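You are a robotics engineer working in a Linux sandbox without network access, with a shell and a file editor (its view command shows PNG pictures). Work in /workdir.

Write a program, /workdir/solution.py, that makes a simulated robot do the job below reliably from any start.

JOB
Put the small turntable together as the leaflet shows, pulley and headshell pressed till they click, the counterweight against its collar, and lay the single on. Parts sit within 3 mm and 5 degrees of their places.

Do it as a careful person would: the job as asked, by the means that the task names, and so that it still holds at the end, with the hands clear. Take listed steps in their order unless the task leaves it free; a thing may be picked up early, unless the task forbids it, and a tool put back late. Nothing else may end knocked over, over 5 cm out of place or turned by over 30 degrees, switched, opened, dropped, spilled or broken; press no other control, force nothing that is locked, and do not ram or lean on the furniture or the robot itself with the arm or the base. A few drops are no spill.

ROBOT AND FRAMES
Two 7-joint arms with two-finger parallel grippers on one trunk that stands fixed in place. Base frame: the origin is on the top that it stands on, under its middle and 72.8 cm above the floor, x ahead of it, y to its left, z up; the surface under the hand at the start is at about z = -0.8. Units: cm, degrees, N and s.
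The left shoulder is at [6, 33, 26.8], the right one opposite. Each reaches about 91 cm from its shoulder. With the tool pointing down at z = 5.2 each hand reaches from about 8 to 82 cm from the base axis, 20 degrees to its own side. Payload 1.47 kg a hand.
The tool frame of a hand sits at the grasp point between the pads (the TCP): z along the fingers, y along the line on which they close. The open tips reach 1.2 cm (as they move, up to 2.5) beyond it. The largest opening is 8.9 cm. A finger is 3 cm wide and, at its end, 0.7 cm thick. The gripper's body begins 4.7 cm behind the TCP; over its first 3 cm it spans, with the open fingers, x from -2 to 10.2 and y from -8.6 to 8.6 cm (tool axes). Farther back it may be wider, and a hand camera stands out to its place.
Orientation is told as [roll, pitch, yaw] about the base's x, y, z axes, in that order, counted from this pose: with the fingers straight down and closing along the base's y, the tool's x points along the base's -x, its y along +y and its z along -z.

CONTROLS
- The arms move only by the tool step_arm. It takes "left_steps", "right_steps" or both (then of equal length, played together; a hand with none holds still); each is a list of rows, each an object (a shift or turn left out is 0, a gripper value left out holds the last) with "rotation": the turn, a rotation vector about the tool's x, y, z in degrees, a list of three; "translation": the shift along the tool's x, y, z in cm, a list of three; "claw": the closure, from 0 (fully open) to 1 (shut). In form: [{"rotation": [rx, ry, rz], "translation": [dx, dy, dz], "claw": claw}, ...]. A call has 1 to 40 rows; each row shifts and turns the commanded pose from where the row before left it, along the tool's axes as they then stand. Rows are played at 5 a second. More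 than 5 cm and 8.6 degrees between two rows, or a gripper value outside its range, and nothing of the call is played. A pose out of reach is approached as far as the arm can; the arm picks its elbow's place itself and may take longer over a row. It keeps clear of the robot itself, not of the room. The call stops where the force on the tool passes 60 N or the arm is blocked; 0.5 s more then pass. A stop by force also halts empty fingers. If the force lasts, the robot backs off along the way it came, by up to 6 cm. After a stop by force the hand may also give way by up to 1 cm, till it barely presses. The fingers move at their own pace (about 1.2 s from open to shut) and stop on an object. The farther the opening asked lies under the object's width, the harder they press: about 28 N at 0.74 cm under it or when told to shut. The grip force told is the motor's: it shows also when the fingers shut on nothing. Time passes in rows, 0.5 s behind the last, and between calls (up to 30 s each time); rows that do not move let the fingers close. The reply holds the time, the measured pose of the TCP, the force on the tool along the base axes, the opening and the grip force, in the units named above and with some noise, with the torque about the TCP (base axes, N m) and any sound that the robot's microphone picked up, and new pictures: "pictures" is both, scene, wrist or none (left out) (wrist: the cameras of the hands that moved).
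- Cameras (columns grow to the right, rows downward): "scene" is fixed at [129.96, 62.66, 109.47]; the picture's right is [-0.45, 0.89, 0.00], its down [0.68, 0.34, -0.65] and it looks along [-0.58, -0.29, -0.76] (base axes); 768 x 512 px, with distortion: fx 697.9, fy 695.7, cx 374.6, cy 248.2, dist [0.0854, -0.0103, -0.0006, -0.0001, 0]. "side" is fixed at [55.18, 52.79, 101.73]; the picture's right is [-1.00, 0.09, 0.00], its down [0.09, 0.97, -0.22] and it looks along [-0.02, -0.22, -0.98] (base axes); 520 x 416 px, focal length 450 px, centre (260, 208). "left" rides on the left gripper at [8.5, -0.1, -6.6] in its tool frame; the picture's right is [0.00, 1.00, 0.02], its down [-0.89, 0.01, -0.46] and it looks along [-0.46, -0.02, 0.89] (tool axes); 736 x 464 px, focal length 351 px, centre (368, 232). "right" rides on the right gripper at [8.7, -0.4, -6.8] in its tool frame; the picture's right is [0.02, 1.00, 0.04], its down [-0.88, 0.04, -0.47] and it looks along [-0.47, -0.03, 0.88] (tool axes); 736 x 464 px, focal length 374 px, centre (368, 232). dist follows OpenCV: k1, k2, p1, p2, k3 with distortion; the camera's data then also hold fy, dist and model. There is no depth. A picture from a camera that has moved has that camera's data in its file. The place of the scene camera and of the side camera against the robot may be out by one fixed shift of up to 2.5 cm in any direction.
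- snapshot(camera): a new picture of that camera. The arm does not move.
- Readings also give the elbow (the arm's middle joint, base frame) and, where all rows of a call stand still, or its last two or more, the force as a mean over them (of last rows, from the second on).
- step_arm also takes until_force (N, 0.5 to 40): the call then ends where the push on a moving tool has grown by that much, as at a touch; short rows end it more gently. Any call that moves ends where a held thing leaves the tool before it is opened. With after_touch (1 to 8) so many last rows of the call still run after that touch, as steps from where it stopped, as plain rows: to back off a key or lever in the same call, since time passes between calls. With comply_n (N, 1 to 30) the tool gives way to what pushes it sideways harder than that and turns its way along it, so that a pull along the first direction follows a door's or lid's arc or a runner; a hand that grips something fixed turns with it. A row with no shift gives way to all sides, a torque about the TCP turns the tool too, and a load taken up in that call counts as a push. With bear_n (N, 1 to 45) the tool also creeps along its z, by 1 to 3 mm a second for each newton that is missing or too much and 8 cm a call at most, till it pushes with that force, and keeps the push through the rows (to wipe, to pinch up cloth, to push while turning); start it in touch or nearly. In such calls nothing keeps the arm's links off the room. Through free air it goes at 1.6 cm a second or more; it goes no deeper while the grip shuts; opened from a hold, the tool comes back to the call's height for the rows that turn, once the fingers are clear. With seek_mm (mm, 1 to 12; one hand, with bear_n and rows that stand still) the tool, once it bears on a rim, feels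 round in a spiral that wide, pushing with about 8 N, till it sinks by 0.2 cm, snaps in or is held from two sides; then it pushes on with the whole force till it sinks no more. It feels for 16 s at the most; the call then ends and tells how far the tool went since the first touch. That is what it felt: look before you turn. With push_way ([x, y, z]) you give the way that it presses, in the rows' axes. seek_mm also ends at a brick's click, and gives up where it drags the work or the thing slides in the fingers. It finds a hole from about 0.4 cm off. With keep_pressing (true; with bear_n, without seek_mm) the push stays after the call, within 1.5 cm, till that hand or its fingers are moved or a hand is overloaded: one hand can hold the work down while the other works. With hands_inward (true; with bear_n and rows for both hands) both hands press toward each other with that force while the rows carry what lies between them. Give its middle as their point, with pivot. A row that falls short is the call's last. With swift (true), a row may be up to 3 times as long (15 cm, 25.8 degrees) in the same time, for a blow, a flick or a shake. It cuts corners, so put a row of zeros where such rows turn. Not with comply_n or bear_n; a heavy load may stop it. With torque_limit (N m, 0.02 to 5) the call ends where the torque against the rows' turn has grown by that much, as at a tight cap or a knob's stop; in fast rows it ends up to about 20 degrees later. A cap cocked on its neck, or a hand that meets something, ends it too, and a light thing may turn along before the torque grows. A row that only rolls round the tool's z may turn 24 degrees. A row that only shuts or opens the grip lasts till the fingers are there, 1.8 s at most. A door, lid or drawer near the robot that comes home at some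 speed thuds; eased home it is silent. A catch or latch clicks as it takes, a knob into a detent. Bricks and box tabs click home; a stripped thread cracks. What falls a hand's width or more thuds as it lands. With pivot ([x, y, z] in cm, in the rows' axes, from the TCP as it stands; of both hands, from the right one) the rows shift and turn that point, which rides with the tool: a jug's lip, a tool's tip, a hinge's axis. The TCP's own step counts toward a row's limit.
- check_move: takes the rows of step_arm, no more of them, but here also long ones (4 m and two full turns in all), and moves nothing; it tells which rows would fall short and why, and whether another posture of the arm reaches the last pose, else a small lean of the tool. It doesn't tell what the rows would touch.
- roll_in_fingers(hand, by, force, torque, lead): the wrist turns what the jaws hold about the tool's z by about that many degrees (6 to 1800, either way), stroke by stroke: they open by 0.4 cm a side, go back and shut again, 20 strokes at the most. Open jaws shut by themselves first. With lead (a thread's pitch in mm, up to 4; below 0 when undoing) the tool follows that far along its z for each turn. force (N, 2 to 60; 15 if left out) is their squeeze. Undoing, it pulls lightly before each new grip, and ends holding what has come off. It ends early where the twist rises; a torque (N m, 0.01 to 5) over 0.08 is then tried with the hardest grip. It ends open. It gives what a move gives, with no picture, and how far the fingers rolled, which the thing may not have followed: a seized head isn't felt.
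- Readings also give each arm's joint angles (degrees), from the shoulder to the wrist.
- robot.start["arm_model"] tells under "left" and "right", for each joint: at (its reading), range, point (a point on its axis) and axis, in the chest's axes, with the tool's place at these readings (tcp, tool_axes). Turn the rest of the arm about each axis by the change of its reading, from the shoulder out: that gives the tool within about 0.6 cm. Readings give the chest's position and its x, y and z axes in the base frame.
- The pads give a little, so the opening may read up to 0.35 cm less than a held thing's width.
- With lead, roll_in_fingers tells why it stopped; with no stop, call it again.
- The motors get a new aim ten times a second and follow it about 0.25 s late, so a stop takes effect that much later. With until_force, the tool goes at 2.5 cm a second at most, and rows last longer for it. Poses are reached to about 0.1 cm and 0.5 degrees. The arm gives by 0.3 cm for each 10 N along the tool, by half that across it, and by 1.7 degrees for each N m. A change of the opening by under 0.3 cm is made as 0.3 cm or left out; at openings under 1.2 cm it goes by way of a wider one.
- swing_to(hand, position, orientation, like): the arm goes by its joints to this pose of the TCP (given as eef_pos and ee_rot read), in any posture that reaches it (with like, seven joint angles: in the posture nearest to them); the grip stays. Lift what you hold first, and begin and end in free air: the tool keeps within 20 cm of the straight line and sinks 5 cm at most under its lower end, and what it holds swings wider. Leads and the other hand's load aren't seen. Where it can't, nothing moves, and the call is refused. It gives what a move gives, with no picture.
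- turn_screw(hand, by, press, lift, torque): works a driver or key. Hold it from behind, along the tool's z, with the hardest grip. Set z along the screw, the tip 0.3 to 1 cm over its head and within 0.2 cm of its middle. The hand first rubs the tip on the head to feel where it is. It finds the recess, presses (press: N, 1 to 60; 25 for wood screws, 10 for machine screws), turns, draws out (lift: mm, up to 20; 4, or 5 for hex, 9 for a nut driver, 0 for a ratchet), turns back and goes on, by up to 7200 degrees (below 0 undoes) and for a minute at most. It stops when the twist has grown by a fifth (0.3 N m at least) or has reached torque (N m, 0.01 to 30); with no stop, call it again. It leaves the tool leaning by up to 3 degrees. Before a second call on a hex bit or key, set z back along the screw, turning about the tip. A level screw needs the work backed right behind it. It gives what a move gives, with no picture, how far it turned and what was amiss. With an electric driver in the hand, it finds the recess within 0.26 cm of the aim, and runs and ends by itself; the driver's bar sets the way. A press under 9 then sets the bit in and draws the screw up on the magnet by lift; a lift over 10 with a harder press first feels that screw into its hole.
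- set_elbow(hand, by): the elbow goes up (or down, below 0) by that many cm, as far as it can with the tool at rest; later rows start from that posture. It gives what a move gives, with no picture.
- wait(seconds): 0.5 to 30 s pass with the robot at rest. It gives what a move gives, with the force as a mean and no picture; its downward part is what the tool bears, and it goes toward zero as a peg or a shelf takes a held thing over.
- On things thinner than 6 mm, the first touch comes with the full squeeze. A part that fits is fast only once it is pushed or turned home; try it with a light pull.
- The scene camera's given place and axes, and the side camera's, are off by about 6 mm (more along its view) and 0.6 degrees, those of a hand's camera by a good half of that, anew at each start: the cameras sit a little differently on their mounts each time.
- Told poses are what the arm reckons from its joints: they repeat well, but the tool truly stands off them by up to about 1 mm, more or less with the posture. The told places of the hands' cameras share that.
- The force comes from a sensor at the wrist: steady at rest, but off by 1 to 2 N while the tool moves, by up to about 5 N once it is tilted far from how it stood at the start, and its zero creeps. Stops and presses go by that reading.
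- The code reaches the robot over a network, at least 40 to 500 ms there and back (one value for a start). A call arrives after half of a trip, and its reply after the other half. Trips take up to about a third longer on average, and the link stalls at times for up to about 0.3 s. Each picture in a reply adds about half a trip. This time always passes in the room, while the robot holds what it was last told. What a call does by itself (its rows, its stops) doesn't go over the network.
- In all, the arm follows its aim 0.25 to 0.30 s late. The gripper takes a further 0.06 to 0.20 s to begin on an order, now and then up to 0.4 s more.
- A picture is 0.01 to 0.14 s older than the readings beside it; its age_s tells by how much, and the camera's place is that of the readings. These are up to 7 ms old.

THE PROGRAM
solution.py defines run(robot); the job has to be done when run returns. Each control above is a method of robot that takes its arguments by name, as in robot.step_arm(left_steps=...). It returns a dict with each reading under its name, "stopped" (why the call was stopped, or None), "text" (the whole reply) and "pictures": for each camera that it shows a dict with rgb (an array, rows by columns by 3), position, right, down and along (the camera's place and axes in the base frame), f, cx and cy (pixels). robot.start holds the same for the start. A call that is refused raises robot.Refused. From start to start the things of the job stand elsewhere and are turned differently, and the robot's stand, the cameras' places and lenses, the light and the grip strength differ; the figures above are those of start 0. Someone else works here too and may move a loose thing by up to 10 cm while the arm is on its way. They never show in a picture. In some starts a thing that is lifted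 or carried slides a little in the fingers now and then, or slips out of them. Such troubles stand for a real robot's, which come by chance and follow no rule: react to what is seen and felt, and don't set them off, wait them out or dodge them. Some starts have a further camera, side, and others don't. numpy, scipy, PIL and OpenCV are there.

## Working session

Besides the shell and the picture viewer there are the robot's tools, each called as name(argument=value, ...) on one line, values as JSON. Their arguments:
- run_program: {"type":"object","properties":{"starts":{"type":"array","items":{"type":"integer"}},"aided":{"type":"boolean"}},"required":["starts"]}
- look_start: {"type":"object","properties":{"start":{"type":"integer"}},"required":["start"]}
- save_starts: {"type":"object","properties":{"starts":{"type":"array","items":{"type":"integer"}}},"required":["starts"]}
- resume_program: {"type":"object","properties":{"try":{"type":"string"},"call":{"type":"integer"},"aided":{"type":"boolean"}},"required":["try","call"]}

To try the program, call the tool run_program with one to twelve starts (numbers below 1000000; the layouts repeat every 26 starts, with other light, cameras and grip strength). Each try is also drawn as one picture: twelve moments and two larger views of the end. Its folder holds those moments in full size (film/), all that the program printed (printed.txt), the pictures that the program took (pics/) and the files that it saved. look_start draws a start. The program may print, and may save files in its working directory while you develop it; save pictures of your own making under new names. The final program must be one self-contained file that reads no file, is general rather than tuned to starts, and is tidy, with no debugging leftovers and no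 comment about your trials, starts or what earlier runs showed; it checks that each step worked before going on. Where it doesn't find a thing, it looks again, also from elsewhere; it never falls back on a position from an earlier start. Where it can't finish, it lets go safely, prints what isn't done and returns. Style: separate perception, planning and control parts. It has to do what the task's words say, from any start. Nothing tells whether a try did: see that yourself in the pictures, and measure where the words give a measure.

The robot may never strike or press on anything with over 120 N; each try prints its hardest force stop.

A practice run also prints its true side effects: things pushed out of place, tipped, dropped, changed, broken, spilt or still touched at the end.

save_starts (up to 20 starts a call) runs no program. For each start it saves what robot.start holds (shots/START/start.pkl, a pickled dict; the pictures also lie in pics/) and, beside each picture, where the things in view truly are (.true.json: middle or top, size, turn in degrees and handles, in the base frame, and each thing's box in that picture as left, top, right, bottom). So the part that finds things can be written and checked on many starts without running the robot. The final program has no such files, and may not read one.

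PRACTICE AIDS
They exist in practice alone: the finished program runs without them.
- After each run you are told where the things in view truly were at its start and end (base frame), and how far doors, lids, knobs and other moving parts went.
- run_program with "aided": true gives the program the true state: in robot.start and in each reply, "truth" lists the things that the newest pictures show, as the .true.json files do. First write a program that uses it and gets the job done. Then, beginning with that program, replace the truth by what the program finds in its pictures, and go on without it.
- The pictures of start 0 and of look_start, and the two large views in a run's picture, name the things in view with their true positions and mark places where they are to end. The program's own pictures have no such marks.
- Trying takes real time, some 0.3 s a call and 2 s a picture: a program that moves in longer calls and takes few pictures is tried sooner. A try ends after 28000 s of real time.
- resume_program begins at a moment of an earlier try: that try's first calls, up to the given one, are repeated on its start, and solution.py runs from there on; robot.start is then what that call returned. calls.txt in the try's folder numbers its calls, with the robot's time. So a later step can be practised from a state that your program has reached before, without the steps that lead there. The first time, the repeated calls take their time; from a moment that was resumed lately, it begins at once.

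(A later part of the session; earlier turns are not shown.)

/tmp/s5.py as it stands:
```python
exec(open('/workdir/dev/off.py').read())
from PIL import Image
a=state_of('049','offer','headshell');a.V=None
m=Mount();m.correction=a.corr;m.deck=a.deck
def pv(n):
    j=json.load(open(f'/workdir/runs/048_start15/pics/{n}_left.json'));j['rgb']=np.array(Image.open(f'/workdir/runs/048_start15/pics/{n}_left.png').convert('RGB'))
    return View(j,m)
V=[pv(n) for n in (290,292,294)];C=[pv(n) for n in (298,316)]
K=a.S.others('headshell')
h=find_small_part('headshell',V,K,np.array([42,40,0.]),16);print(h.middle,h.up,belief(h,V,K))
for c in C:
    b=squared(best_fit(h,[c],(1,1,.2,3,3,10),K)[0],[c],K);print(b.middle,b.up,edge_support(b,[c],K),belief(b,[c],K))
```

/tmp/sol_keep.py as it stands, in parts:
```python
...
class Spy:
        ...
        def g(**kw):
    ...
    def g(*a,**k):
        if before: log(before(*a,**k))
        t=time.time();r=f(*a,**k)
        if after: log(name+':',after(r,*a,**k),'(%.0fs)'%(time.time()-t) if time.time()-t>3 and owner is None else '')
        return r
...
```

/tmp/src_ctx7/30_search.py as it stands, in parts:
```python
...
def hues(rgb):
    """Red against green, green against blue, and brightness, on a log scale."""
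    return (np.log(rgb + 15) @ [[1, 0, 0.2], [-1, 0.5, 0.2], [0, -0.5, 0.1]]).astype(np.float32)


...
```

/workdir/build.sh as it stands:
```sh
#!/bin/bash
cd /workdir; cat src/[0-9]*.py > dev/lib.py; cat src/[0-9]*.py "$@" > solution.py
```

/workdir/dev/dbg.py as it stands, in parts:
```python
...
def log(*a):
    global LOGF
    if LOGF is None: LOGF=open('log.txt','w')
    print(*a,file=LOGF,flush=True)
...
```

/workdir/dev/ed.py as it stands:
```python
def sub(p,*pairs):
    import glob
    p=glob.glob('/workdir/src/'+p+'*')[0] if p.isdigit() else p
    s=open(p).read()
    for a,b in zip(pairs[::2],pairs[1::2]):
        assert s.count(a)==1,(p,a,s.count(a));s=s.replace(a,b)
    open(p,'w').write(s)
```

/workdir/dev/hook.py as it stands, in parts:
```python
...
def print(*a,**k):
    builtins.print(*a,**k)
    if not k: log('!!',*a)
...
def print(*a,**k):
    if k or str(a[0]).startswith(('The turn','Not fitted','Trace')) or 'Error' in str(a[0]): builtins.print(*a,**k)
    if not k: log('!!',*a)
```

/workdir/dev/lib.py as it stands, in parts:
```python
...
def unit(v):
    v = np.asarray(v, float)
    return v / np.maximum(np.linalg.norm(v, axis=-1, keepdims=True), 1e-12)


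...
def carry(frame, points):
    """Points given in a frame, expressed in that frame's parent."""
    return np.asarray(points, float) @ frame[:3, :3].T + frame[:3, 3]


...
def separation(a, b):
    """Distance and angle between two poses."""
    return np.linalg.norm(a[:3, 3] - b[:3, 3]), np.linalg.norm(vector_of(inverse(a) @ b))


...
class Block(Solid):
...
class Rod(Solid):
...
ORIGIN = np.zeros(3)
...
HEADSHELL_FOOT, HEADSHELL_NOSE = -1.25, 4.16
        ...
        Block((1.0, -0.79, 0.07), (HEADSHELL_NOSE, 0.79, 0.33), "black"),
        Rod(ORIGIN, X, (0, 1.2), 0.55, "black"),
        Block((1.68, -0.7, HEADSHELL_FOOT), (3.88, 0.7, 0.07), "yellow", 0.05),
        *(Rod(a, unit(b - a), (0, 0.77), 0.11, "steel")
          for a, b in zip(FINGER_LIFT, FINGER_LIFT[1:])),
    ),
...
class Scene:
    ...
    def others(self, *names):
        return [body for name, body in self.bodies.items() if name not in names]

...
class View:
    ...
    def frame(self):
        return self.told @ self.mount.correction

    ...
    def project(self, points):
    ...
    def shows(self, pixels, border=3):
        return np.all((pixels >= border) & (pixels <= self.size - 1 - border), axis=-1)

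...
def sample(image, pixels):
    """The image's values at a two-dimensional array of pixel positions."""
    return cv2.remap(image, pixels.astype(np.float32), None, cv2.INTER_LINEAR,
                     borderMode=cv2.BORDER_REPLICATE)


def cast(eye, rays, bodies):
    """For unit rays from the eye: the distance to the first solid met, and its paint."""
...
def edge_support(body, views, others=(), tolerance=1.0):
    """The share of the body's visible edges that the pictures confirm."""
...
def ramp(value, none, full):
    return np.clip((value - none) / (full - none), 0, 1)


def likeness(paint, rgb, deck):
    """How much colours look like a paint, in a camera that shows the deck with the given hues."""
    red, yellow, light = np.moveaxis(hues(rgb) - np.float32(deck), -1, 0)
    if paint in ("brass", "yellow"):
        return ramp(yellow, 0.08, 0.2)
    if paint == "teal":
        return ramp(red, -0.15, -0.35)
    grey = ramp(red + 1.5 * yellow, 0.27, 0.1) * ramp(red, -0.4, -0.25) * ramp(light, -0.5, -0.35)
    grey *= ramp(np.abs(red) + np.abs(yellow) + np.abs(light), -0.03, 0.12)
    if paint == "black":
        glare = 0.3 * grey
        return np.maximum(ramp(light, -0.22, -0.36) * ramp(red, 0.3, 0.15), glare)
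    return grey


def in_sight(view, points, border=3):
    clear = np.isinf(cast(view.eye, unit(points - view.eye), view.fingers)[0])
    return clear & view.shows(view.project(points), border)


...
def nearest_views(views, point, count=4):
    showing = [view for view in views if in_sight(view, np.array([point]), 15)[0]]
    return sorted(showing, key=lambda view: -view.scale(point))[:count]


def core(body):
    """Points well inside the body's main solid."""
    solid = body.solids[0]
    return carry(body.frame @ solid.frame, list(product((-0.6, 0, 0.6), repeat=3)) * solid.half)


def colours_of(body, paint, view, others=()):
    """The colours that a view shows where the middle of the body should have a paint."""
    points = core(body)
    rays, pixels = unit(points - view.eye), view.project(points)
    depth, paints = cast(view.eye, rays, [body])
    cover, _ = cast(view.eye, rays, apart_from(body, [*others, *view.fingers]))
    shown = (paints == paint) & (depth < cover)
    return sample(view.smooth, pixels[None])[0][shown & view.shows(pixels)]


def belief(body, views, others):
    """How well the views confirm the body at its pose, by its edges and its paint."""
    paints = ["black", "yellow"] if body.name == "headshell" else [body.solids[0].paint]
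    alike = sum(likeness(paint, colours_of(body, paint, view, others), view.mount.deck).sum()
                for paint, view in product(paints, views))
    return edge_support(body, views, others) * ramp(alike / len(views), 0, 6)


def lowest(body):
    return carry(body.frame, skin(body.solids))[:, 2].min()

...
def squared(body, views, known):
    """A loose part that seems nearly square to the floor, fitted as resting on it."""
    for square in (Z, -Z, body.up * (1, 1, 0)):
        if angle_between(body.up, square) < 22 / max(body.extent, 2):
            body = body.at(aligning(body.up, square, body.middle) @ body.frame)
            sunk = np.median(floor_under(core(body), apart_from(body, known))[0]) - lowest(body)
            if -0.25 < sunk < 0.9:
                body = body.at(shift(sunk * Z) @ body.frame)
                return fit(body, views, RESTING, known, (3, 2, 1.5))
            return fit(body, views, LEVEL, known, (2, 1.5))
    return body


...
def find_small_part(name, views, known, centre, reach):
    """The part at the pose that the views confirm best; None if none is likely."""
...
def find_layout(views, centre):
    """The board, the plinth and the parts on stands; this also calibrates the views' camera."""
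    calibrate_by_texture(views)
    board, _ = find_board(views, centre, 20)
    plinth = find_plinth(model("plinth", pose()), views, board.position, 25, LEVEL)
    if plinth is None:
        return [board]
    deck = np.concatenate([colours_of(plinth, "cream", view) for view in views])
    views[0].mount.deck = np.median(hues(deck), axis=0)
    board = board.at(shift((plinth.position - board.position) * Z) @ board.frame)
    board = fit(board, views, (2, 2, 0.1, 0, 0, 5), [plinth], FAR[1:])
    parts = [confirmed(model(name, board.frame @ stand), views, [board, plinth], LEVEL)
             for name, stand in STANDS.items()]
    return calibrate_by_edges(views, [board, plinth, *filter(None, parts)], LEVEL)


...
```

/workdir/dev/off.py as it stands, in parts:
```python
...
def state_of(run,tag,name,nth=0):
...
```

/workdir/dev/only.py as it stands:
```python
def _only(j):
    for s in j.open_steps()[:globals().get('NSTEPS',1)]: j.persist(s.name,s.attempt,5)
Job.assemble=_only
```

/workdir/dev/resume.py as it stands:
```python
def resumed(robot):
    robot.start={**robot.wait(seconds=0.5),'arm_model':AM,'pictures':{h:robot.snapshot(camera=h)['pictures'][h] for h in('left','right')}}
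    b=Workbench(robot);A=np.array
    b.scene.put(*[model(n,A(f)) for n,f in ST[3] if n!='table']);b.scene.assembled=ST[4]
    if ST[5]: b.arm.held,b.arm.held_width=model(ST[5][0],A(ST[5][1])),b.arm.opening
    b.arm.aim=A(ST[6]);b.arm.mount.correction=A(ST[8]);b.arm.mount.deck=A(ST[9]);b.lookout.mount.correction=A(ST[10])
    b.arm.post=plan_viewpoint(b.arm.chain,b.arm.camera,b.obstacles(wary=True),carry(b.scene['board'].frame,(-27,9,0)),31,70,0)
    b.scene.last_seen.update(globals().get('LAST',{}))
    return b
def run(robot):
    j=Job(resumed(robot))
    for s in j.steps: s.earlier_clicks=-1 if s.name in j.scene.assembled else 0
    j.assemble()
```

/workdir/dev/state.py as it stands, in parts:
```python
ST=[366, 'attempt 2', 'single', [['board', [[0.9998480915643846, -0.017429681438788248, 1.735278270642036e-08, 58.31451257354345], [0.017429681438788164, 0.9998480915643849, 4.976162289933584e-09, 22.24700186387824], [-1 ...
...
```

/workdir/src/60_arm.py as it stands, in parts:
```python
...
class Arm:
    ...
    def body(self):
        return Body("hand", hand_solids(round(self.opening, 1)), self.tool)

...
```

```bash
cd /workdir && python3 /tmp/s5.py 2>&1 | tail -5; cat > /tmp/s7.py <<'E'
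exec(open('/tmp/s5.py').read().split('h=find_small')[0])
import lib
ol=lib.likeliest
def L(g,v,k,c):
    r=ol(g,v,k,c);print(g[0].middle if g else None,len(g),len(v),r[1],r[0] and r[0].middle);return r
lib.likeliest=L
print(find_small_part('headshell',V,K,np.array([42,40,0.]),16))
E
python3 /tmp/s7.py
```

```text
[42.98 42.71 -0.23] [-0.  0. -1.] 0.6124277975844123
[42.99 42.82 -0.2 ] [-0. -0. -1.] 0.5423494830510374 0.5423494830510374
[43.09 42.76 -0.22] [-0.  0. -1.] 0.6654245658619925 0.6654245658619925
[42.6  23.8   5.75] 24 3 0 None
[42.6  23.8   5.09] 72 3 0.06349819564339612 [41.17 21.82  5.13]
[31.8  44.8   0.55] 24 3 0.26667083785096574 [32.78 43.3   0.57]
[31.8  44.8  -0.11] 72 3 0.2593950845895835 [33.07 43.38 -0.09]
[29.4  44.2   0.55] 24 3 0.23281723865152296 [31.55 43.24  0.57]
[29.4  44.2  -0.11] 72 3 0.252938823704111 [31.25 43.29 -0.07]
[34.2  44.8   0.55] 24 3 0.2665857795368127 [32.78 43.3   0.57]
[34.2  44.8  -0.11] 72 3 0.22040455152040656 [35.76 44.65  0.04]
[43.8  44.8   0.55] 24 3 0.3600527671582712 [42.93 44.    0.56]
[43.8  44.8  -0.11] 72 3 0.6124277975844123 [42.98 42.71 -0.23]
[27.   44.2   0.55] 24 3 0.21985243108508867 [28.95 43.06  0.55]
[27.   44.2  -0.11] 72 3 0.22648479322631537 [28.61 43.32 -0.21]
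[30.   47.8   0.55] 24 3 0.2257288116529398 [31.9  46.03  0.56]
[30.   47.8  -0.11] 72 3 0.16341233223765184 [30.32 46.37 -0.02]
[37.8  44.8   0.55] 24 3 0.2734330021530695 [39.66 43.68  0.71]
[37.8  44.8  -0.11] 72 3 0.24038127139796953 [38.64 43.85  1.05]
Body(name='headshell', solids=(<lib.Block object at 0x7febe2f92fd0>, <lib.Rod object at 0x7febe2b3cd60>, <lib.Block object at 0x7febe2f8e690>, <lib.Rod object at 0x7febe2b3ce10>, <lib.Rod object at 0x7febe2b3cec0>), frame=array([[-0.02, -1.  , -0.  , 43.02],
       [-1.  ,  0.02,  0.  , 45.29],
       [-0.  ,  0.  , -1.  , -0.03],
       [ 0.  ,  0.  ,  0.  ,  1.  ]]), grip=None)
```

```bash
cd /workdir && python3 dev/mkres.py 049 offer headshell && cat >> dev/state.py <<'E'
ST[5]=None
LAST={'headshell': np.array([42,40,0.])}
E
cat > dev/old.py <<'E'
def belief(body, views, others):
    paints = [body.solids[0].paint]
    alike = sum(likeness(paint, colours_of(body, paint, view, others), view.mount.deck).sum()
                for paint, view in product(paints, views))
    e=edge_support(body, views, others)
    if len(views)==1: log('belief',body.name,e,alike)
    return e * ramp(alike / len(views), 0, 6)
_res=resumed
def resumed(robot):
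    b=_res(robot);b.arm.aim=b.arm.tool;return b
E
./build.sh dev/dbg.py dev/state.py dev/resume.py dev/only.py dev/old.py dev/hook.py; sed -n 1,187p src/60_arm.py
```

```text
call 228
# ======================================================================================
# Control: the arms
# ======================================================================================


class Setback(Exception):
    """A step did not go as planned."""


def need(value, complaint):
    """The value, unless it is missing or false."""
    if value is None or value is False or value is np.False_:
        raise Setback(complaint)
    return value


class Arm:
    """One arm with its gripper and camera. It keeps track of its aim and of what it holds."""

    POINTING_DOWN = np.diag([-1.0, 1.0, -1.0])
    ROWS_PER_CALL, STIFFNESS = 40, 14.0

    def __init__(self, robot, hand):
        self.robot, self.hand = robot, hand
        self.chain, self.mount = Chain(robot.start, hand), Mount()
        self.clicks, self.stuck = 0, False
        self.held, self.held_width, self.squeezing, self.lost = None, 0.0, False, None
        self._read(robot.start)
        self.aim, self.post, self.unloaded = self.tool, self.tool, self.force
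        self.camera = inverse(self.tool) @ View(robot.start["pictures"][hand], self.mount).told

    def _read(self, reply):
        angles = Rotation.from_euler("xyz", reply[f"{self.hand}_ee_rot"], degrees=True)
        self.tool = pose(angles.as_matrix() @ self.POINTING_DOWN, reply[f"{self.hand}_eef_pos"])
        self.joints = np.array(reply[f"{self.hand}_joint angles"])
        self.opening = float(np.clip(reply[f"{self.hand}_width"], 0, MAX_OPENING))
        self.force = np.array(reply.get(f"{self.hand}_mean force")
                              or reply[f"{self.hand}_contact_force"])
        self.stopped = reply["stopped"]
        self.clicks += "heard: snap" in reply["text"]
        if self.stopped:
            self.aim = self.tool
        if self.held and (self.opening < 0.3 * self.held_width
                          or "left the tool" in str(self.stopped)):
            self.held, self.lost = None, self.load()
            raise Setback("it slipped out of the fingers")

    def _play(self, rows, **options):
        self._read(self.robot.step_arm(**{f"{self.hand}_steps": rows}, **options))

    def follow(self, poses, **options):
        """Moves through the poses, one a row. Tells whether nothing stopped it."""
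        for first in range(0, len(poses), self.ROWS_PER_CALL):
            rows = []
            for goal in poses[first:first + self.ROWS_PER_CALL]:
                step, self.aim = inverse(self.aim) @ goal, goal
                rows.append({"translation": step[:3, 3].tolist(),
                             "rotation": vector_of(step).tolist()})
            self._play(rows, **options)
            if self.stopped:
                return False
        return True

    def move(self, *corners, pace=4.0, spin=8.0):
        """Moves along the corners, which it has to reach."""
        need(self.follow(spaced([self.aim, *corners], pace, spin)), "the arm was stopped")
        distance, angle = separation(self.aim, self.tool)
        self.stuck = distance > 2 or angle > 8
        if self.stuck:
            self.aim = self.tool
            raise Setback("the arm fell short")

    def rise_to(self, height):
        """Goes straight up to about a height, unless it is higher."""
        if self.aim[2, 3] < height:
            self.follow(spaced([self.aim, shift((height - self.aim[2, 3]) * Z) @ self.aim], 3, 8))
            self.aim = self.tool
        need(self.tool[2, 3] > height - 5, "the hand cannot rise")

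    def feel(self, *corners, force, pace):
        """Moves slowly along the corners till it touches something. Tells whether it did."""
        return not self.follow(spaced([self.aim, *corners], pace, 5 * pace), until_force=force)

    def settle(self, goal, way, tolerance=0.04):
        """Goes to the goal and corrects till the tool lies on the line through it along way."""
        self.move(goal, pace=1.5)
        for _ in range(4):
            miss = np.cross(self.tool[:3, 3] - goal[:3, 3], way)
            if np.linalg.norm(miss) < tolerance:
                break
            self.aim = between(self.aim, self.tool, 0.7)
            self.move(goal)

    def press(self, way, force, reach):
        """Pushes along a way, giving way sideways, till a click, the force or the reach's end."""
        unloaded, start, clicks = self.unloaded, self.tool[:3, 3], self.clicks
        for _ in range(30):
            load = self.force - unloaded
            push = -load @ way
            if self.clicks > clicks or push > force or (self.tool[:3, 3] - start) @ way > reach:
                break
            step = np.clip(force - push, 1.2, 4) / self.STIFFNESS * way + 0.03 * (load + push * way)
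            if not self.follow([shift(step) @ self.aim]):
                break

    def ease(self):
        """Stops pushing."""
        if np.linalg.norm(self.force - self.unloaded) > 1.5:
            self.move(self.tool, pace=0.5)

    def comb(self, depth):
        """Sets a disc down a little past its pin and draws it back in a zigzag till it catches."""
        ahead = unit(self.aim[:3, 2] * (1, 1, 0))
        start = shift(0.35 * ahead - depth * Z) @ self.aim
        self.move(shift(depth * Z) @ start, start, pace=0.3)
        self.follow([shift(0.45 * np.sin(10 * np.pi * share) * np.cross(Z, ahead)
                           - 0.8 * share * ahead) @ start for share in np.linspace(0, 1, 41)[1:]],
                    until_force=4)
        self.ease()
        pull = (self.force - self.unloaded) * (1, 1, 0)
        self.move(shift(np.clip(0.05 * pull, -0.2, 0.2)) @ self.aim)

    def seek(self, way):
        """Bears lightly along a way and feels round till the load sinks in."""
        self.follow([self.aim] * 5, bear_n=8, seek_mm=3, push_way=(way @ self.aim[:3, :3]).tolist())
        self.aim = self.tool

    def swing(self, goal):
        """Goes to the goal by the joints, into the usual posture."""
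        joints = need(self.chain.posture(goal), "a pose is out of reach")
        angles = Rotation.from_matrix(goal[:3, :3] @ self.POINTING_DOWN).as_euler("xyz", True)
        reply = self.robot.swing_to(hand=self.hand, position=goal[:3, 3].tolist(),
                                    orientation=angles.tolist(), like=joints.tolist())
        self.aim, self.stuck = goal, False
        self._read(reply)
        need(not self.stopped, "the arm was stopped")

    def raise_elbow(self):
        """Goes back into the usual posture on the spot, if it can."""
        if self.chain.posture(self.aim) is not None:
            with suppress(self.robot.Refused):
                self.swing(self.aim)

    def open_to(self, opening):
        self.held, self.squeezing = None, opening == 0
        self._play([{"claw": float(np.clip(1 - opening / MAX_OPENING, 0, 1))}])

    def grip(self, part, grasp):
        """Shuts the fingers on a part that lies between them as the grasp has it."""
        self.open_to(0)
        self.tare()
        if abs(self.opening - grasp.width) > min(0.4, 0.6 * grasp.width):
            self.open_to(grasp.opening)
            raise Setback("the fingers missed it")
        self.held, self.held_width = part.at(inverse(grasp.tool)), self.opening

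    def tare(self):
        """Stands still and takes the force felt as zero."""
        self.follow([self.aim] * 3)
        self.unloaded = self.force

    def load(self):
        """What it holds, in the base frame."""
        pads = self.tool @ shift((tip_reach(self.opening) - 0.6) * Z)
        return Body(self.held.name, self.held.solids, self.tool @ self.held.frame, pads)

    def correct_load(self, body):
        self.held = self.held.at(inverse(self.tool) @ body.frame)

    def riders(self):
        """Points on the hand and its load, in the tool's frame."""
        load = [carry(self.held.frame, skin(self.held.solids))] if self.held else []
        return np.concatenate([hand_skin(self.opening), *load])

    def body(self):
        return Body("hand", hand_solids(round(self.opening, 1)), self.tool)

    def limbs(self):
        return self.chain.body(self.joints)

    def look(self, *covers):
        """A view from its camera; covers are moving things that hide a part of the scene."""
        picture = self.robot.snapshot(camera=self.hand)["pictures"][self.hand]
        fingers = Body("fingers", self.body().solids[:6], self.tool)
        return View(picture, self.mount, [fingers, *covers, *([self.load()] if self.held else [])])
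```

resume_program(try="048_start15", call=247, aided=true)

```text
start 15: the program ran to its end; ended at 686 s after 119 calls; force stops 0; side effects: none; picture: runs/050_start15/film.png
truly, at the start (base frame, cm): turntable plinth middle [50.9, 19.8, 4.9], turned 176.0 degrees; idler wheel middle [68.1, 32.5, 0.5], turned -84.0 degrees; platter hub middle [73.9, 42.2, 1.7], turned 95.0 degrees; teal platter middle [27.7, 19.6, 2.7], turned 160.0 degrees; tone arm middle [15.6, 24.1, 4.1], turned -178.0 degrees; counterweight middle [40.5, 35.0, 1.2], turned -178.0 degrees; centre adaptor middle [63.7, 36.9, 0.7], turned -26.0 degrees; vinyl single middle [77.6, 21.1, 2.6], turned -164.0 degrees; motor pulley middle [44.3, 33.2, 0.7], turned -89.0 degrees; headshell middle [32.8, 33.2, 1.1], turned 29.0 degrees; leaflet middle [57.3, -8.1, 12.4], turned 173.0 degrees; red work board middle [51.8, 24.2, 2.4], turned -178.0 degrees
truly, at the end (base frame, cm): turntable plinth middle [51.2, 20.3, 4.9], turned 174.0 degrees; idler wheel middle [58.3, 22.0, 6.4], turned -55.0 degrees; platter hub middle [54.7, 20.0, 6.8], turned 171.0 degrees; teal platter middle [54.7, 20.0, 7.8], turned 144.0 degrees; tone arm middle [41.6, 19.0, 8.3], turned 174.0 degrees; counterweight middle [40.9, 12.7, 9.2], turned 174.0 degrees; centre adaptor middle [63.8, 37.0, 0.7], turned -27.0 degrees; vinyl single middle [77.7, 21.1, 2.6], turned -164.0 degrees; motor pulley middle [60.3, 23.1, 6.3], turned -4.0 degrees; headshell middle [44.1, 28.2, 5.0], turned -13.0 degrees; red work board middle [51.8, 24.3, 2.4], turned -179.0 degrees; leaflet middle [57.3, -8.1, 12.4], turned 173.0 degrees
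```

```bash
cd /workdir && grep -v '^  #' runs/050_start15/log.txt | cut -c1-200 | head -150
```

```text
==== -- attempt 0 headshell @3 rss 109
best_fit: 0.80 board [51.67 24.45 -0.01] tilt 0.0 yaw 1.3 ERR [-0.23  0.05 -2.41] (tilt 0 yaw -179.0) 
wide_fit: 0.84 plinth [51.23 20.49  4.98] tilt 0.7 yaw 174.0 ERR [0.03 0.09 0.08] (tilt 0 yaw 174.0) 
find_small_part: headshell headshell [43.66 43.41 -0.11] tilt 12.3 yaw -90.1 ERR [ 1.26  0.21 -0.01] (tilt 90 yaw 179.0) (11s)
sits: False [19.02  9.62] 
-- take headshell @14
plan_picking: grasp 1 side 89 cost 2.3 
best_fit: 0.53 headshell [43.7  43.18 -0.02] tilt 11.8 yaw -89.6 ERR [ 1.3  -0.02  0.08] (tilt 90 yaw 179.0) 
belief headshell 0.5274706404082738 8.552015
track_part: headshell [43.7  43.18 -0.02] tilt 11.8 yaw -89.6 ERR [ 1.3  -0.02  0.08] (tilt 90 yaw 179.0) 
best_fit: 0.57 headshell [43.69 43.19 -0.25] tilt 12.1 yaw -89.4 ERR [ 1.29 -0.01 -0.15] (tilt 90 yaw 179.0) 
track_part: headshell [43.69 43.19 -0.25] tilt 12.1 yaw -89.4 ERR [ 1.29 -0.01 -0.15] (tilt 90 yaw 179.0) 
  ~ headshell [42.5, 43.2, -0.1] -> [42.3, 43.2, 3.7] 180.0 90
-- offer headshell @25
  ~ headshell [42.3, 43.2, 3.7] -> [43.9, 40.0, 12.6] 41.0 98
  ~ headshell [44.0, 40.1, 12.6] -> [44.9, 37.9, 15.5] -5.0 101
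-- measure headshell @29 held [-1.6  0.   1.3]
best_fit: 0.54 headshell [43.41 38.   15.59] tilt 0.3 yaw 84.0 ERR [-1.39  0.2   0.09] (tilt 101 yaw -5.0) 
wide_fit: 0.68 headshell [43.33 38.02 15.48] tilt 1.1 yaw 86.9 ERR [-1.47  0.22 -0.02] (tilt 101 yaw -5.0) 
measure_load: headshell [43.33 38.02 15.48] tilt 1.1 yaw 86.9 ERR [-1.47  0.22 -0.02] (tilt 101 yaw -5.0) | held [-1.59  0.13  1.44] [ 0.26 -0.01 -0.96] 
best_fit: 0.82 plinth [51.15 20.42  5.  ] tilt 0.5 yaw 174.2 ERR [-0.05  0.02  0.1 ] (tilt 0 yaw 174.0) 
  ~ headshell [44.8, 37.8, 15.5] -> [43.4, 30.1, 9.0] -8.0 102
-- measure headshell @31 held [-1.59  0.13  1.44]
best_fit: 0.65 headshell [41.92 30.28  8.99] tilt 0.2 yaw 84.2 ERR [-1.48  0.18 -0.01] (tilt 102 yaw -8.0) 
wide_fit: 0.68 headshell [41.93 30.31  8.94] tilt 0.7 yaw 84.0 ERR [-1.47  0.21 -0.06] (tilt 102 yaw -8.0) 
measure_load: headshell [41.92 30.28  8.99] tilt 0.2 yaw 84.2 ERR [-1.48  0.18 -0.01] (tilt 102 yaw -8.0) | held [-1.52  0.14  1.46] [ 0.26 -0.01 -0.96] 
best_fit: 0.74 plinth [51.16 20.41  5.07] tilt 0.5 yaw 174.2 ERR [-0.04  0.01  0.17] (tilt 0 yaw 174.0) 
best_fit: 0.78 tone arm [41.49 19.2   8.36] tilt 0.1 yaw 84.0 ERR [-0.01  0.    0.06] (tilt 90 yaw 174.0) 
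  ~ headshell [43.4, 30.1, 9.0] -> [43.5, 29.4, 9.2] -8.0 101
-- push_home headshell @36
reckoned_rise: 0.00 
to_go: 1.08 
  ~ headshell [43.4, 29.4, 9.1] -> [43.3, 28.7, 9.2] -8.0 101
to_go: 0.30 
to_go: 0.28 
-- let_go headshell @74
  ~ headshell [43.5, 28.5, 9.5] -> [44.1, 28.2, 5.0] -13.0 90
best_fit: 0.78 plinth [51.17 20.3   5.03] tilt 0.2 yaw 174.3 ERR [-0.03 -0.    0.13] (tilt 0 yaw 174.0) 
best_fit: 0.81 tone arm [41.5  19.08  8.35] tilt 0.3 yaw 83.7 ERR [-0.1   0.08  0.05] (tilt 90 yaw 174.0) 
wide_fit: 0.34 headshell [42.05 27.65  8.99] tilt 0.3 yaw 82.9 ERR [-2.05 -0.55  3.99] (tilt 90 yaw -13.0) 
!! headshell: it is not to be seen in its seat
==== -- attempt 1 headshell @77 rss 154
best_fit: 0.85 board [51.64 24.37 -0.01] tilt 0.0 yaw 1.4 ERR [-0.16  0.07 -2.41] (tilt 0 yaw -179.0) 
best_fit: 0.81 plinth [51.15 20.32  5.04] tilt 0.3 yaw 174.3 ERR [-0.05  0.02  0.14] (tilt 0 yaw 174.0) 
best_fit: 0.24 headshell [42.62 28.02  9.86] tilt 14.6 yaw 71.2 ERR [-1.48 -0.18  4.86] (tilt 90 yaw -13.0) 
find_small_part: headshell headshell [43.5  28.38  5.9 ] tilt 90.0 yaw 70.1 ERR [-0.6   0.18  0.9 ] (tilt 90 yaw -13.0) 
sits: False [0.22 4.22] 
-- take headshell @90
plan_picking: None 
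!! headshell: there is no way to grasp it
==== -- attempt 2 headshell @90 rss 163
best_fit: 0.85 board [51.64 24.37 -0.01] tilt 0.0 yaw 1.4 ERR [-0.16  0.07 -2.41] (tilt 0 yaw -179.0) 
best_fit: 0.79 plinth [51.17 20.34  5.08] tilt 0.4 yaw 174.3 ERR [-0.03  0.04  0.18] (tilt 0 yaw 174.0) 
best_fit: 0.54 headshell [43.46 28.33  5.84] tilt 93.2 yaw 69.3 ERR [-0.64  0.13  0.84] (tilt 90 yaw -13.0) 
find_small_part: headshell headshell [43.57 28.38  5.92] tilt 90.0 yaw 72.8 ERR [-0.53  0.18  0.92] (tilt 90 yaw -13.0) (3s)
best_fit: 0.81 adaptor [63.63 37.02  0.85] tilt 0.8 yaw 0.0 ERR [-0.17  0.02  0.15] (tilt 0 yaw -27.0) 
sits: False [0.3  4.34] 
-- take headshell @100
plan_picking: None 
!! headshell: there is no way to grasp it
==== -- attempt 3 headshell @100 rss 165
best_fit: 0.85 board [51.64 24.37 -0.01] tilt 0.0 yaw 1.4 ERR [-0.16  0.07 -2.41] (tilt 0 yaw -179.0) 
best_fit: 0.79 plinth [51.16 20.32  5.08] tilt 0.4 yaw 174.3 ERR [-0.04  0.02  0.18] (tilt 0 yaw 174.0) 
best_fit: 0.56 headshell [43.51 28.38  5.94] tilt 91.4 yaw 68.6 ERR [-0.59  0.18  0.94] (tilt 90 yaw -13.0) 
find_small_part: headshell headshell [43.53 28.42  5.99] tilt 90.0 yaw 68.9 ERR [-0.57  0.22  0.99] (tilt 90 yaw -13.0) 
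sits: False [0.36 4.36] 
-- take headshell @109
plan_picking: None 
!! headshell: there is no way to grasp it
==== -- attempt 4 headshell @109 rss 169
best_fit: 0.85 board [51.64 24.37 -0.01] tilt 0.0 yaw 1.4 ERR [-0.16  0.07 -2.41] (tilt 0 yaw -179.0) 
best_fit: 0.78 plinth [51.17 20.33  5.06] tilt 0.3 yaw 174.3 ERR [-0.03  0.03  0.16] (tilt 0 yaw 174.0) 
best_fit: 0.54 headshell [43.5  28.37  5.93] tilt 89.2 yaw 67.7 ERR [-0.6   0.17  0.93] (tilt 90 yaw -13.0) 
find_small_part: headshell headshell [44.19 28.25  5.38] tilt 180.0 yaw 77.4 ERR [0.09 0.05 0.38] (tilt 90 yaw -13.0) (3s)
sits: False [0.18 4.11] 
-- take headshell @119
plan_picking: None 
!! headshell: there is no way to grasp it
```

```bash
cd /workdir && grep -n "def hues" -A8 src/30_search.py; grep -n "solids\[" src/*.py; cat > /tmp/s8.py <<'E'
exec(open('/workdir/dev/off.py').read())
import sys
for run in sys.argv[1:]:
    try: a=state_of(run,'take','headshell')
    except Exception as e: print(run,e);continue
    h=a.S['headshell'];K=a.S.others('headshell');out=[];wood=[];blk=[]
    V=[v for v in a.V[:16] if v.size[0]==736 and np.allclose(v.mount.correction,a.corr)]
    for v in V:
        s=h.solids[2];pts=carry(h.frame@s.frame,list(product((-.6,0,.6),repeat=3))*s.half)
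        d,p=cast(v.eye,unit(pts-v.eye),[h,*K,*v.fingers]);px=v.project(pts);k=(p=='yellow')&v.shows(px)
        out.append(hues(sample(v.smooth,px[None])[0][k])-a.deck)
        pts=carry(a.S['board'].frame,[(x,16.5,-.9) for x in range(-35,35,2)]);px=v.project(pts);k=in_sight(v,pts)
        wood.append(hues(sample(v.smooth,px[None])[0][k])-a.deck)
    o=np.concatenate(out);w=np.concatenate(wood)
    print(run,len(o),'cart yellow',np.percentile(o[:,1],(10,50,90)).round(2),'red',np.median(o[:,0]).round(2),'light',np.median(o[:,2]).round(2),'| wood',np.percentile(w[:,1],(50,95)).round(2),np.median(w[:,0]).round(2))
    del a,V
E
for r in $(ls runs | grep -E '^04[23]_'); do python3 /tmp/s8.py $r; done
cat > /tmp/s9.py <<'E'
exec(open('/tmp/s5.py').read().split('h=find_small')[0])
for v in V+C:
    print((hues(sample(v.smooth,v.project(np.array([[[43.1,42.6,1.],[47,41,-.9]]])))[0])-m.deck).round(2).tolist())
E
python3 /tmp/s9.py
```

```text
10:def hues(rgb):
11-    """Red against green, green against blue, and brightness, on a log scale."""
12-    return (np.log(rgb + 15) @ [[1, 0, 0.2], [-1, 0.5, 0.2], [0, -0.5, 0.1]]).astype(np.float32)
13-
14-
15-def level_grid(centre, half, spacing):
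16-    steps = np.arange(-round(half / spacing), round(half / spacing) + 1) * spacing
17-    return centre + steps[None, :, None] * X + steps[:, None, None] * Y
18-
src/10_solids.py:140:        return carry(self.frame, self.solids[0].frame[:3, 3])
src/30_search.py:32:    top = body.solids[0]
src/32_parts.py:59:    radius = np.sort(body.solids[0].half)[1:].mean()
src/32_parts.py:64:    alike = (paints == body.solids[0].paint).reshape(grid.shape[:2]).astype(np.float32)
src/32_parts.py:68:        paint = likeness(body.solids[0].paint, view.smooth, view.mount.deck)
src/32_parts.py:106:    solid = body.solids[0]
src/32_parts.py:122:    paints = ["black", "yellow"] if body.name == "headshell" else [body.solids[0].paint]
src/34_layout.py:25:    rings = carry(disc.frame @ disc.solids[0].frame,
src/34_layout.py:28:    inner, outer = sum(likeness(disc.solids[0].paint, sample(view.smooth, view.project(rings)),
src/40_kinematics.py:130:            solid, unframe = self.solids[index]
src/47_handling.py:23:    flips = [turn(X, 180, part.solids[0].frame[:3, 3])] if fitting.reversible else []
src/60_arm.py:184:        fingers = Body("fingers", self.body().solids[:6], self.tool)
042_start105 27 cart yellow [-0.06  0.14  0.36] red 0.12 light -0.4 | wood [0.11 0.13] 0.14
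042_start130 19 cart yellow [0.13 0.29 0.35] red 0.18 light -0.27 | wood [0.09 0.1 ] 0.15
042_start131 42 cart yellow [0.13 0.31 0.41] red 0.05 light -0.33 | wood [-0.  0.] 0.09
042_start132 8 cart yellow [0.27 0.48 0.55] red 0.2 light -0.38 | wood [0.14 0.16] 0.09
042_start133 20 cart yellow [0.21 0.3  0.31] red 0.19 light -0.37 | wood [0.02 0.03] 0.17
042_start134 21 cart yellow [0.28 0.39 0.42] red 0.25 light -0.29 | wood [0.14 0.16] 0.15
042_start135 11 cart yellow [0.66 0.77 0.94] red 0.28 light -0.51 | wood [0.04 0.05] 0.13
042_start136 32 cart yellow [0.18 0.35 0.42] red 0.29 light -0.44 | wood [0.05 0.06] 0.16
042_start137 20 cart yellow [0.21 0.45 0.5 ] red 0.23 light -0.39 | wood [0.1  0.12] 0.15
042_start138 13 cart yellow [0.39 0.53 0.67] red 0.33 light -0.53 | wood [0.13 0.15] 0.19
042_start139 5 cart yellow [0.39 0.49 0.54] red 0.19 light -0.39 | wood [0.04 0.05] 0.13
042_start140 42 cart yellow [0.25 0.37 0.4 ] red 0.19 light -0.46 | wood [0.05 0.07] 0.14
043_start130 34 cart yellow [-0.02  0.29  0.33] red 0.19 light -0.46 | wood [0.09 0.1 ] 0.15
043_start141 5 cart yellow [0.27 0.29 0.34] red 0.11 light -0.18 | wood [0.1  0.12] 0.09
043_start142 33 cart yellow [0.35 0.51 0.56] red 0.28 light -0.26 | wood [0.1  0.11] 0.14
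043_start156 24 cart yellow [0.4  0.58 0.65] red 0.12 light -0.18 | wood [0.07 0.08] 0.18
[[0.09000000357627869, 0.30000001192092896, -0.05999999865889549], [0.12999999523162842, 0.10999999940395355, -0.1899999976158142]]
[[0.10999999940395355, 0.38999998569488525, -0.07000000029802322], [0.14000000059604645, 0.14000000059604645, -0.15000000596046448]]
[[0.09000000357627869, 0.30000001192092896, -0.07000000029802322], [0.12999999523162842, 0.14000000059604645, -0.18000000715255737]]
[[0.10999999940395355, 0.28999999165534973, -0.07000000029802322], [0.14000000059604645, 0.14000000059604645, -0.18000000715255737]]
[[0.10999999940395355, 0.4000000059604645, -0.07000000029802322], [0.14000000059604645, 0.14000000059604645, -0.1599999964237213]]
```

```bash
cd /workdir && cat > /tmp/e.py <<'E'
exec(open('/workdir/dev/ed.py').read())
sub('12','''        Rod(ORIGIN, X, (0, 1.2), 0.55, "black"),
        Block((1.68, -0.7, HEADSHELL_FOOT), (3.88, 0.7, 0.07), "yellow", 0.05),
''','''        Block((1.68, -0.7, HEADSHELL_FOOT), (3.88, 0.7, 0.07), "yellow", 0.05),
        Rod(ORIGIN, X, (0, 1.2), 0.55, "black"),
''')
sub('32','''    if paint in ("brass", "yellow"):
        return ramp(yellow, 0.08, 0.2)
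''','''    if paint == "brass":
        return ramp(yellow, 0.08, 0.2)
    if paint == "yellow":
        return ramp(yellow, 0.15, 0.25)
''','''def core(body):
    """Points well inside the body's main solid."""
    solid = body.solids[0]
''','''def core(body, index=0):
    """Points well inside one of the body's solids, by default the main one."""
    solid = body.solids[index]
''','''def colours_of(body, paint, view, others=()):
    """The colours that a view shows where the middle of the body should have a paint."""
    points = core(body)
''','''def colours_of(body, view, others=(), index=0):
    """The colours that a view shows where the middle of one of the body's solids should be."""
    points = core(body, index)
''','(paints == paint) & (depth','(paints == body.solids[index].paint) & (depth','''by its edges and its paint."""
    paints = ["black", "yellow"] if body.name == "headshell" else [body.solids[0].paint]
    alike = sum(likeness(paint, colours_of(body, paint, view, others), view.mount.deck).sum()
                for paint, view in product(paints, views))
''','''by its edges and its paint."""
    def showing(paint, index):
        return sum(likeness(paint, colours_of(body, view, others, index), view.mount.deck).sum()
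                   for view in views)

    alike = showing(body.solids[0].paint, 0)
    if body.name == "headshell":
        alike += showing("yellow", 1) - showing("yellow", 0)
''','''    for square in (Z, -Z, body.up * (1, 1, 0)):
''','''    for square in [Z, body.up * (1, 1, 0)] + ([-Z] if body.is_round else []):
''')
sub('34','colours_of(plinth, "cream", view)','colours_of(plinth, view)')
E
python3 /tmp/e.py && ./build.sh && python3 /tmp/s5.py && cat > /tmp/s10.py <<'E'
exec(open('/workdir/dev/off.py').read())
import sys
run=sys.argv[1]
a=state_of(run,'take','headshell');h=a.S['headshell']
b=state_of(run,'attempt 0','idler');K=b.S.others('headshell','idler','counterweight','pulley');h=b.S['headshell']
V=[v for v in a.V[:16] if v.size[0]==736 and np.allclose(v.mount.correction,a.corr)][:8]
for v in V: v.mount.deck=a.deck
f=find_small_part('headshell',V,K,b.S['board'].position,48);N=nearest_views(V,f.middle)
sh=lambda p,i:sum(likeness(p,colours_of(f,v,K,i),a.deck).sum() for v in N)/len(N)
print(run,np.round(separation(f.frame,h.frame),2),'%.2f'%belief(f,N,K),'%.1f %.1f %.1f'%(sh('black',0),sh('yellow',1),sh('yellow',0)))
E
for r in $(ls runs | grep -E '^04[23]_'); do python3 /tmp/s10.py $r; done
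```

```text
[42.9  42.75 -0.44] [-0.18  0.   -0.98] 0.8290449370562736
[42.89 42.75 -0.65] [-0.16  0.   -0.99] 0.8338387643705936 0.8338387643705936
[42.89 42.76 -0.49] [-0.19 -0.   -0.98] 0.8769887562592289 0.8769887562592289
042_start105 [0.02 0.38] 0.73 27.0 4.6 0.0
042_start130 [0.02 0.01] 0.76 27.0 1.8 0.0
042_start131 [0.01 0.1 ] 0.77 25.9 4.7 0.0
042_start132 [0.02 0.05] 0.74 27.0 1.5 0.0
042_start133 [0.01 0.03] 0.71 27.0 1.5 0.0
042_start134 [0.01 0.07] 0.75 27.0 2.0 0.0
042_start135 [0.03 0.47] 0.75 27.0 0.5 0.0
042_start136 [0.02 0.17] 0.75 27.0 1.7 0.0
042_start137 [0.01 0.1 ] 0.79 27.0 1.8 0.0
042_start138 [0.04 0.42] 0.66 27.0 1.5 0.0
042_start139 [0.01 0.02] 0.80 26.3 1.0 0.0
042_start140 [0.02 0.31] 0.73 26.9 2.1 0.0
043_start130 [0.02 0.11] 0.73 27.0 1.8 0.0
043_start141 [0.01 0.02] 0.81 26.3 1.2 0.0
043_start142 [0.01 0.53] 0.70 27.0 4.5 0.0
043_start156 [0.03 0.3 ] 0.71 27.0 4.0 0.0
```

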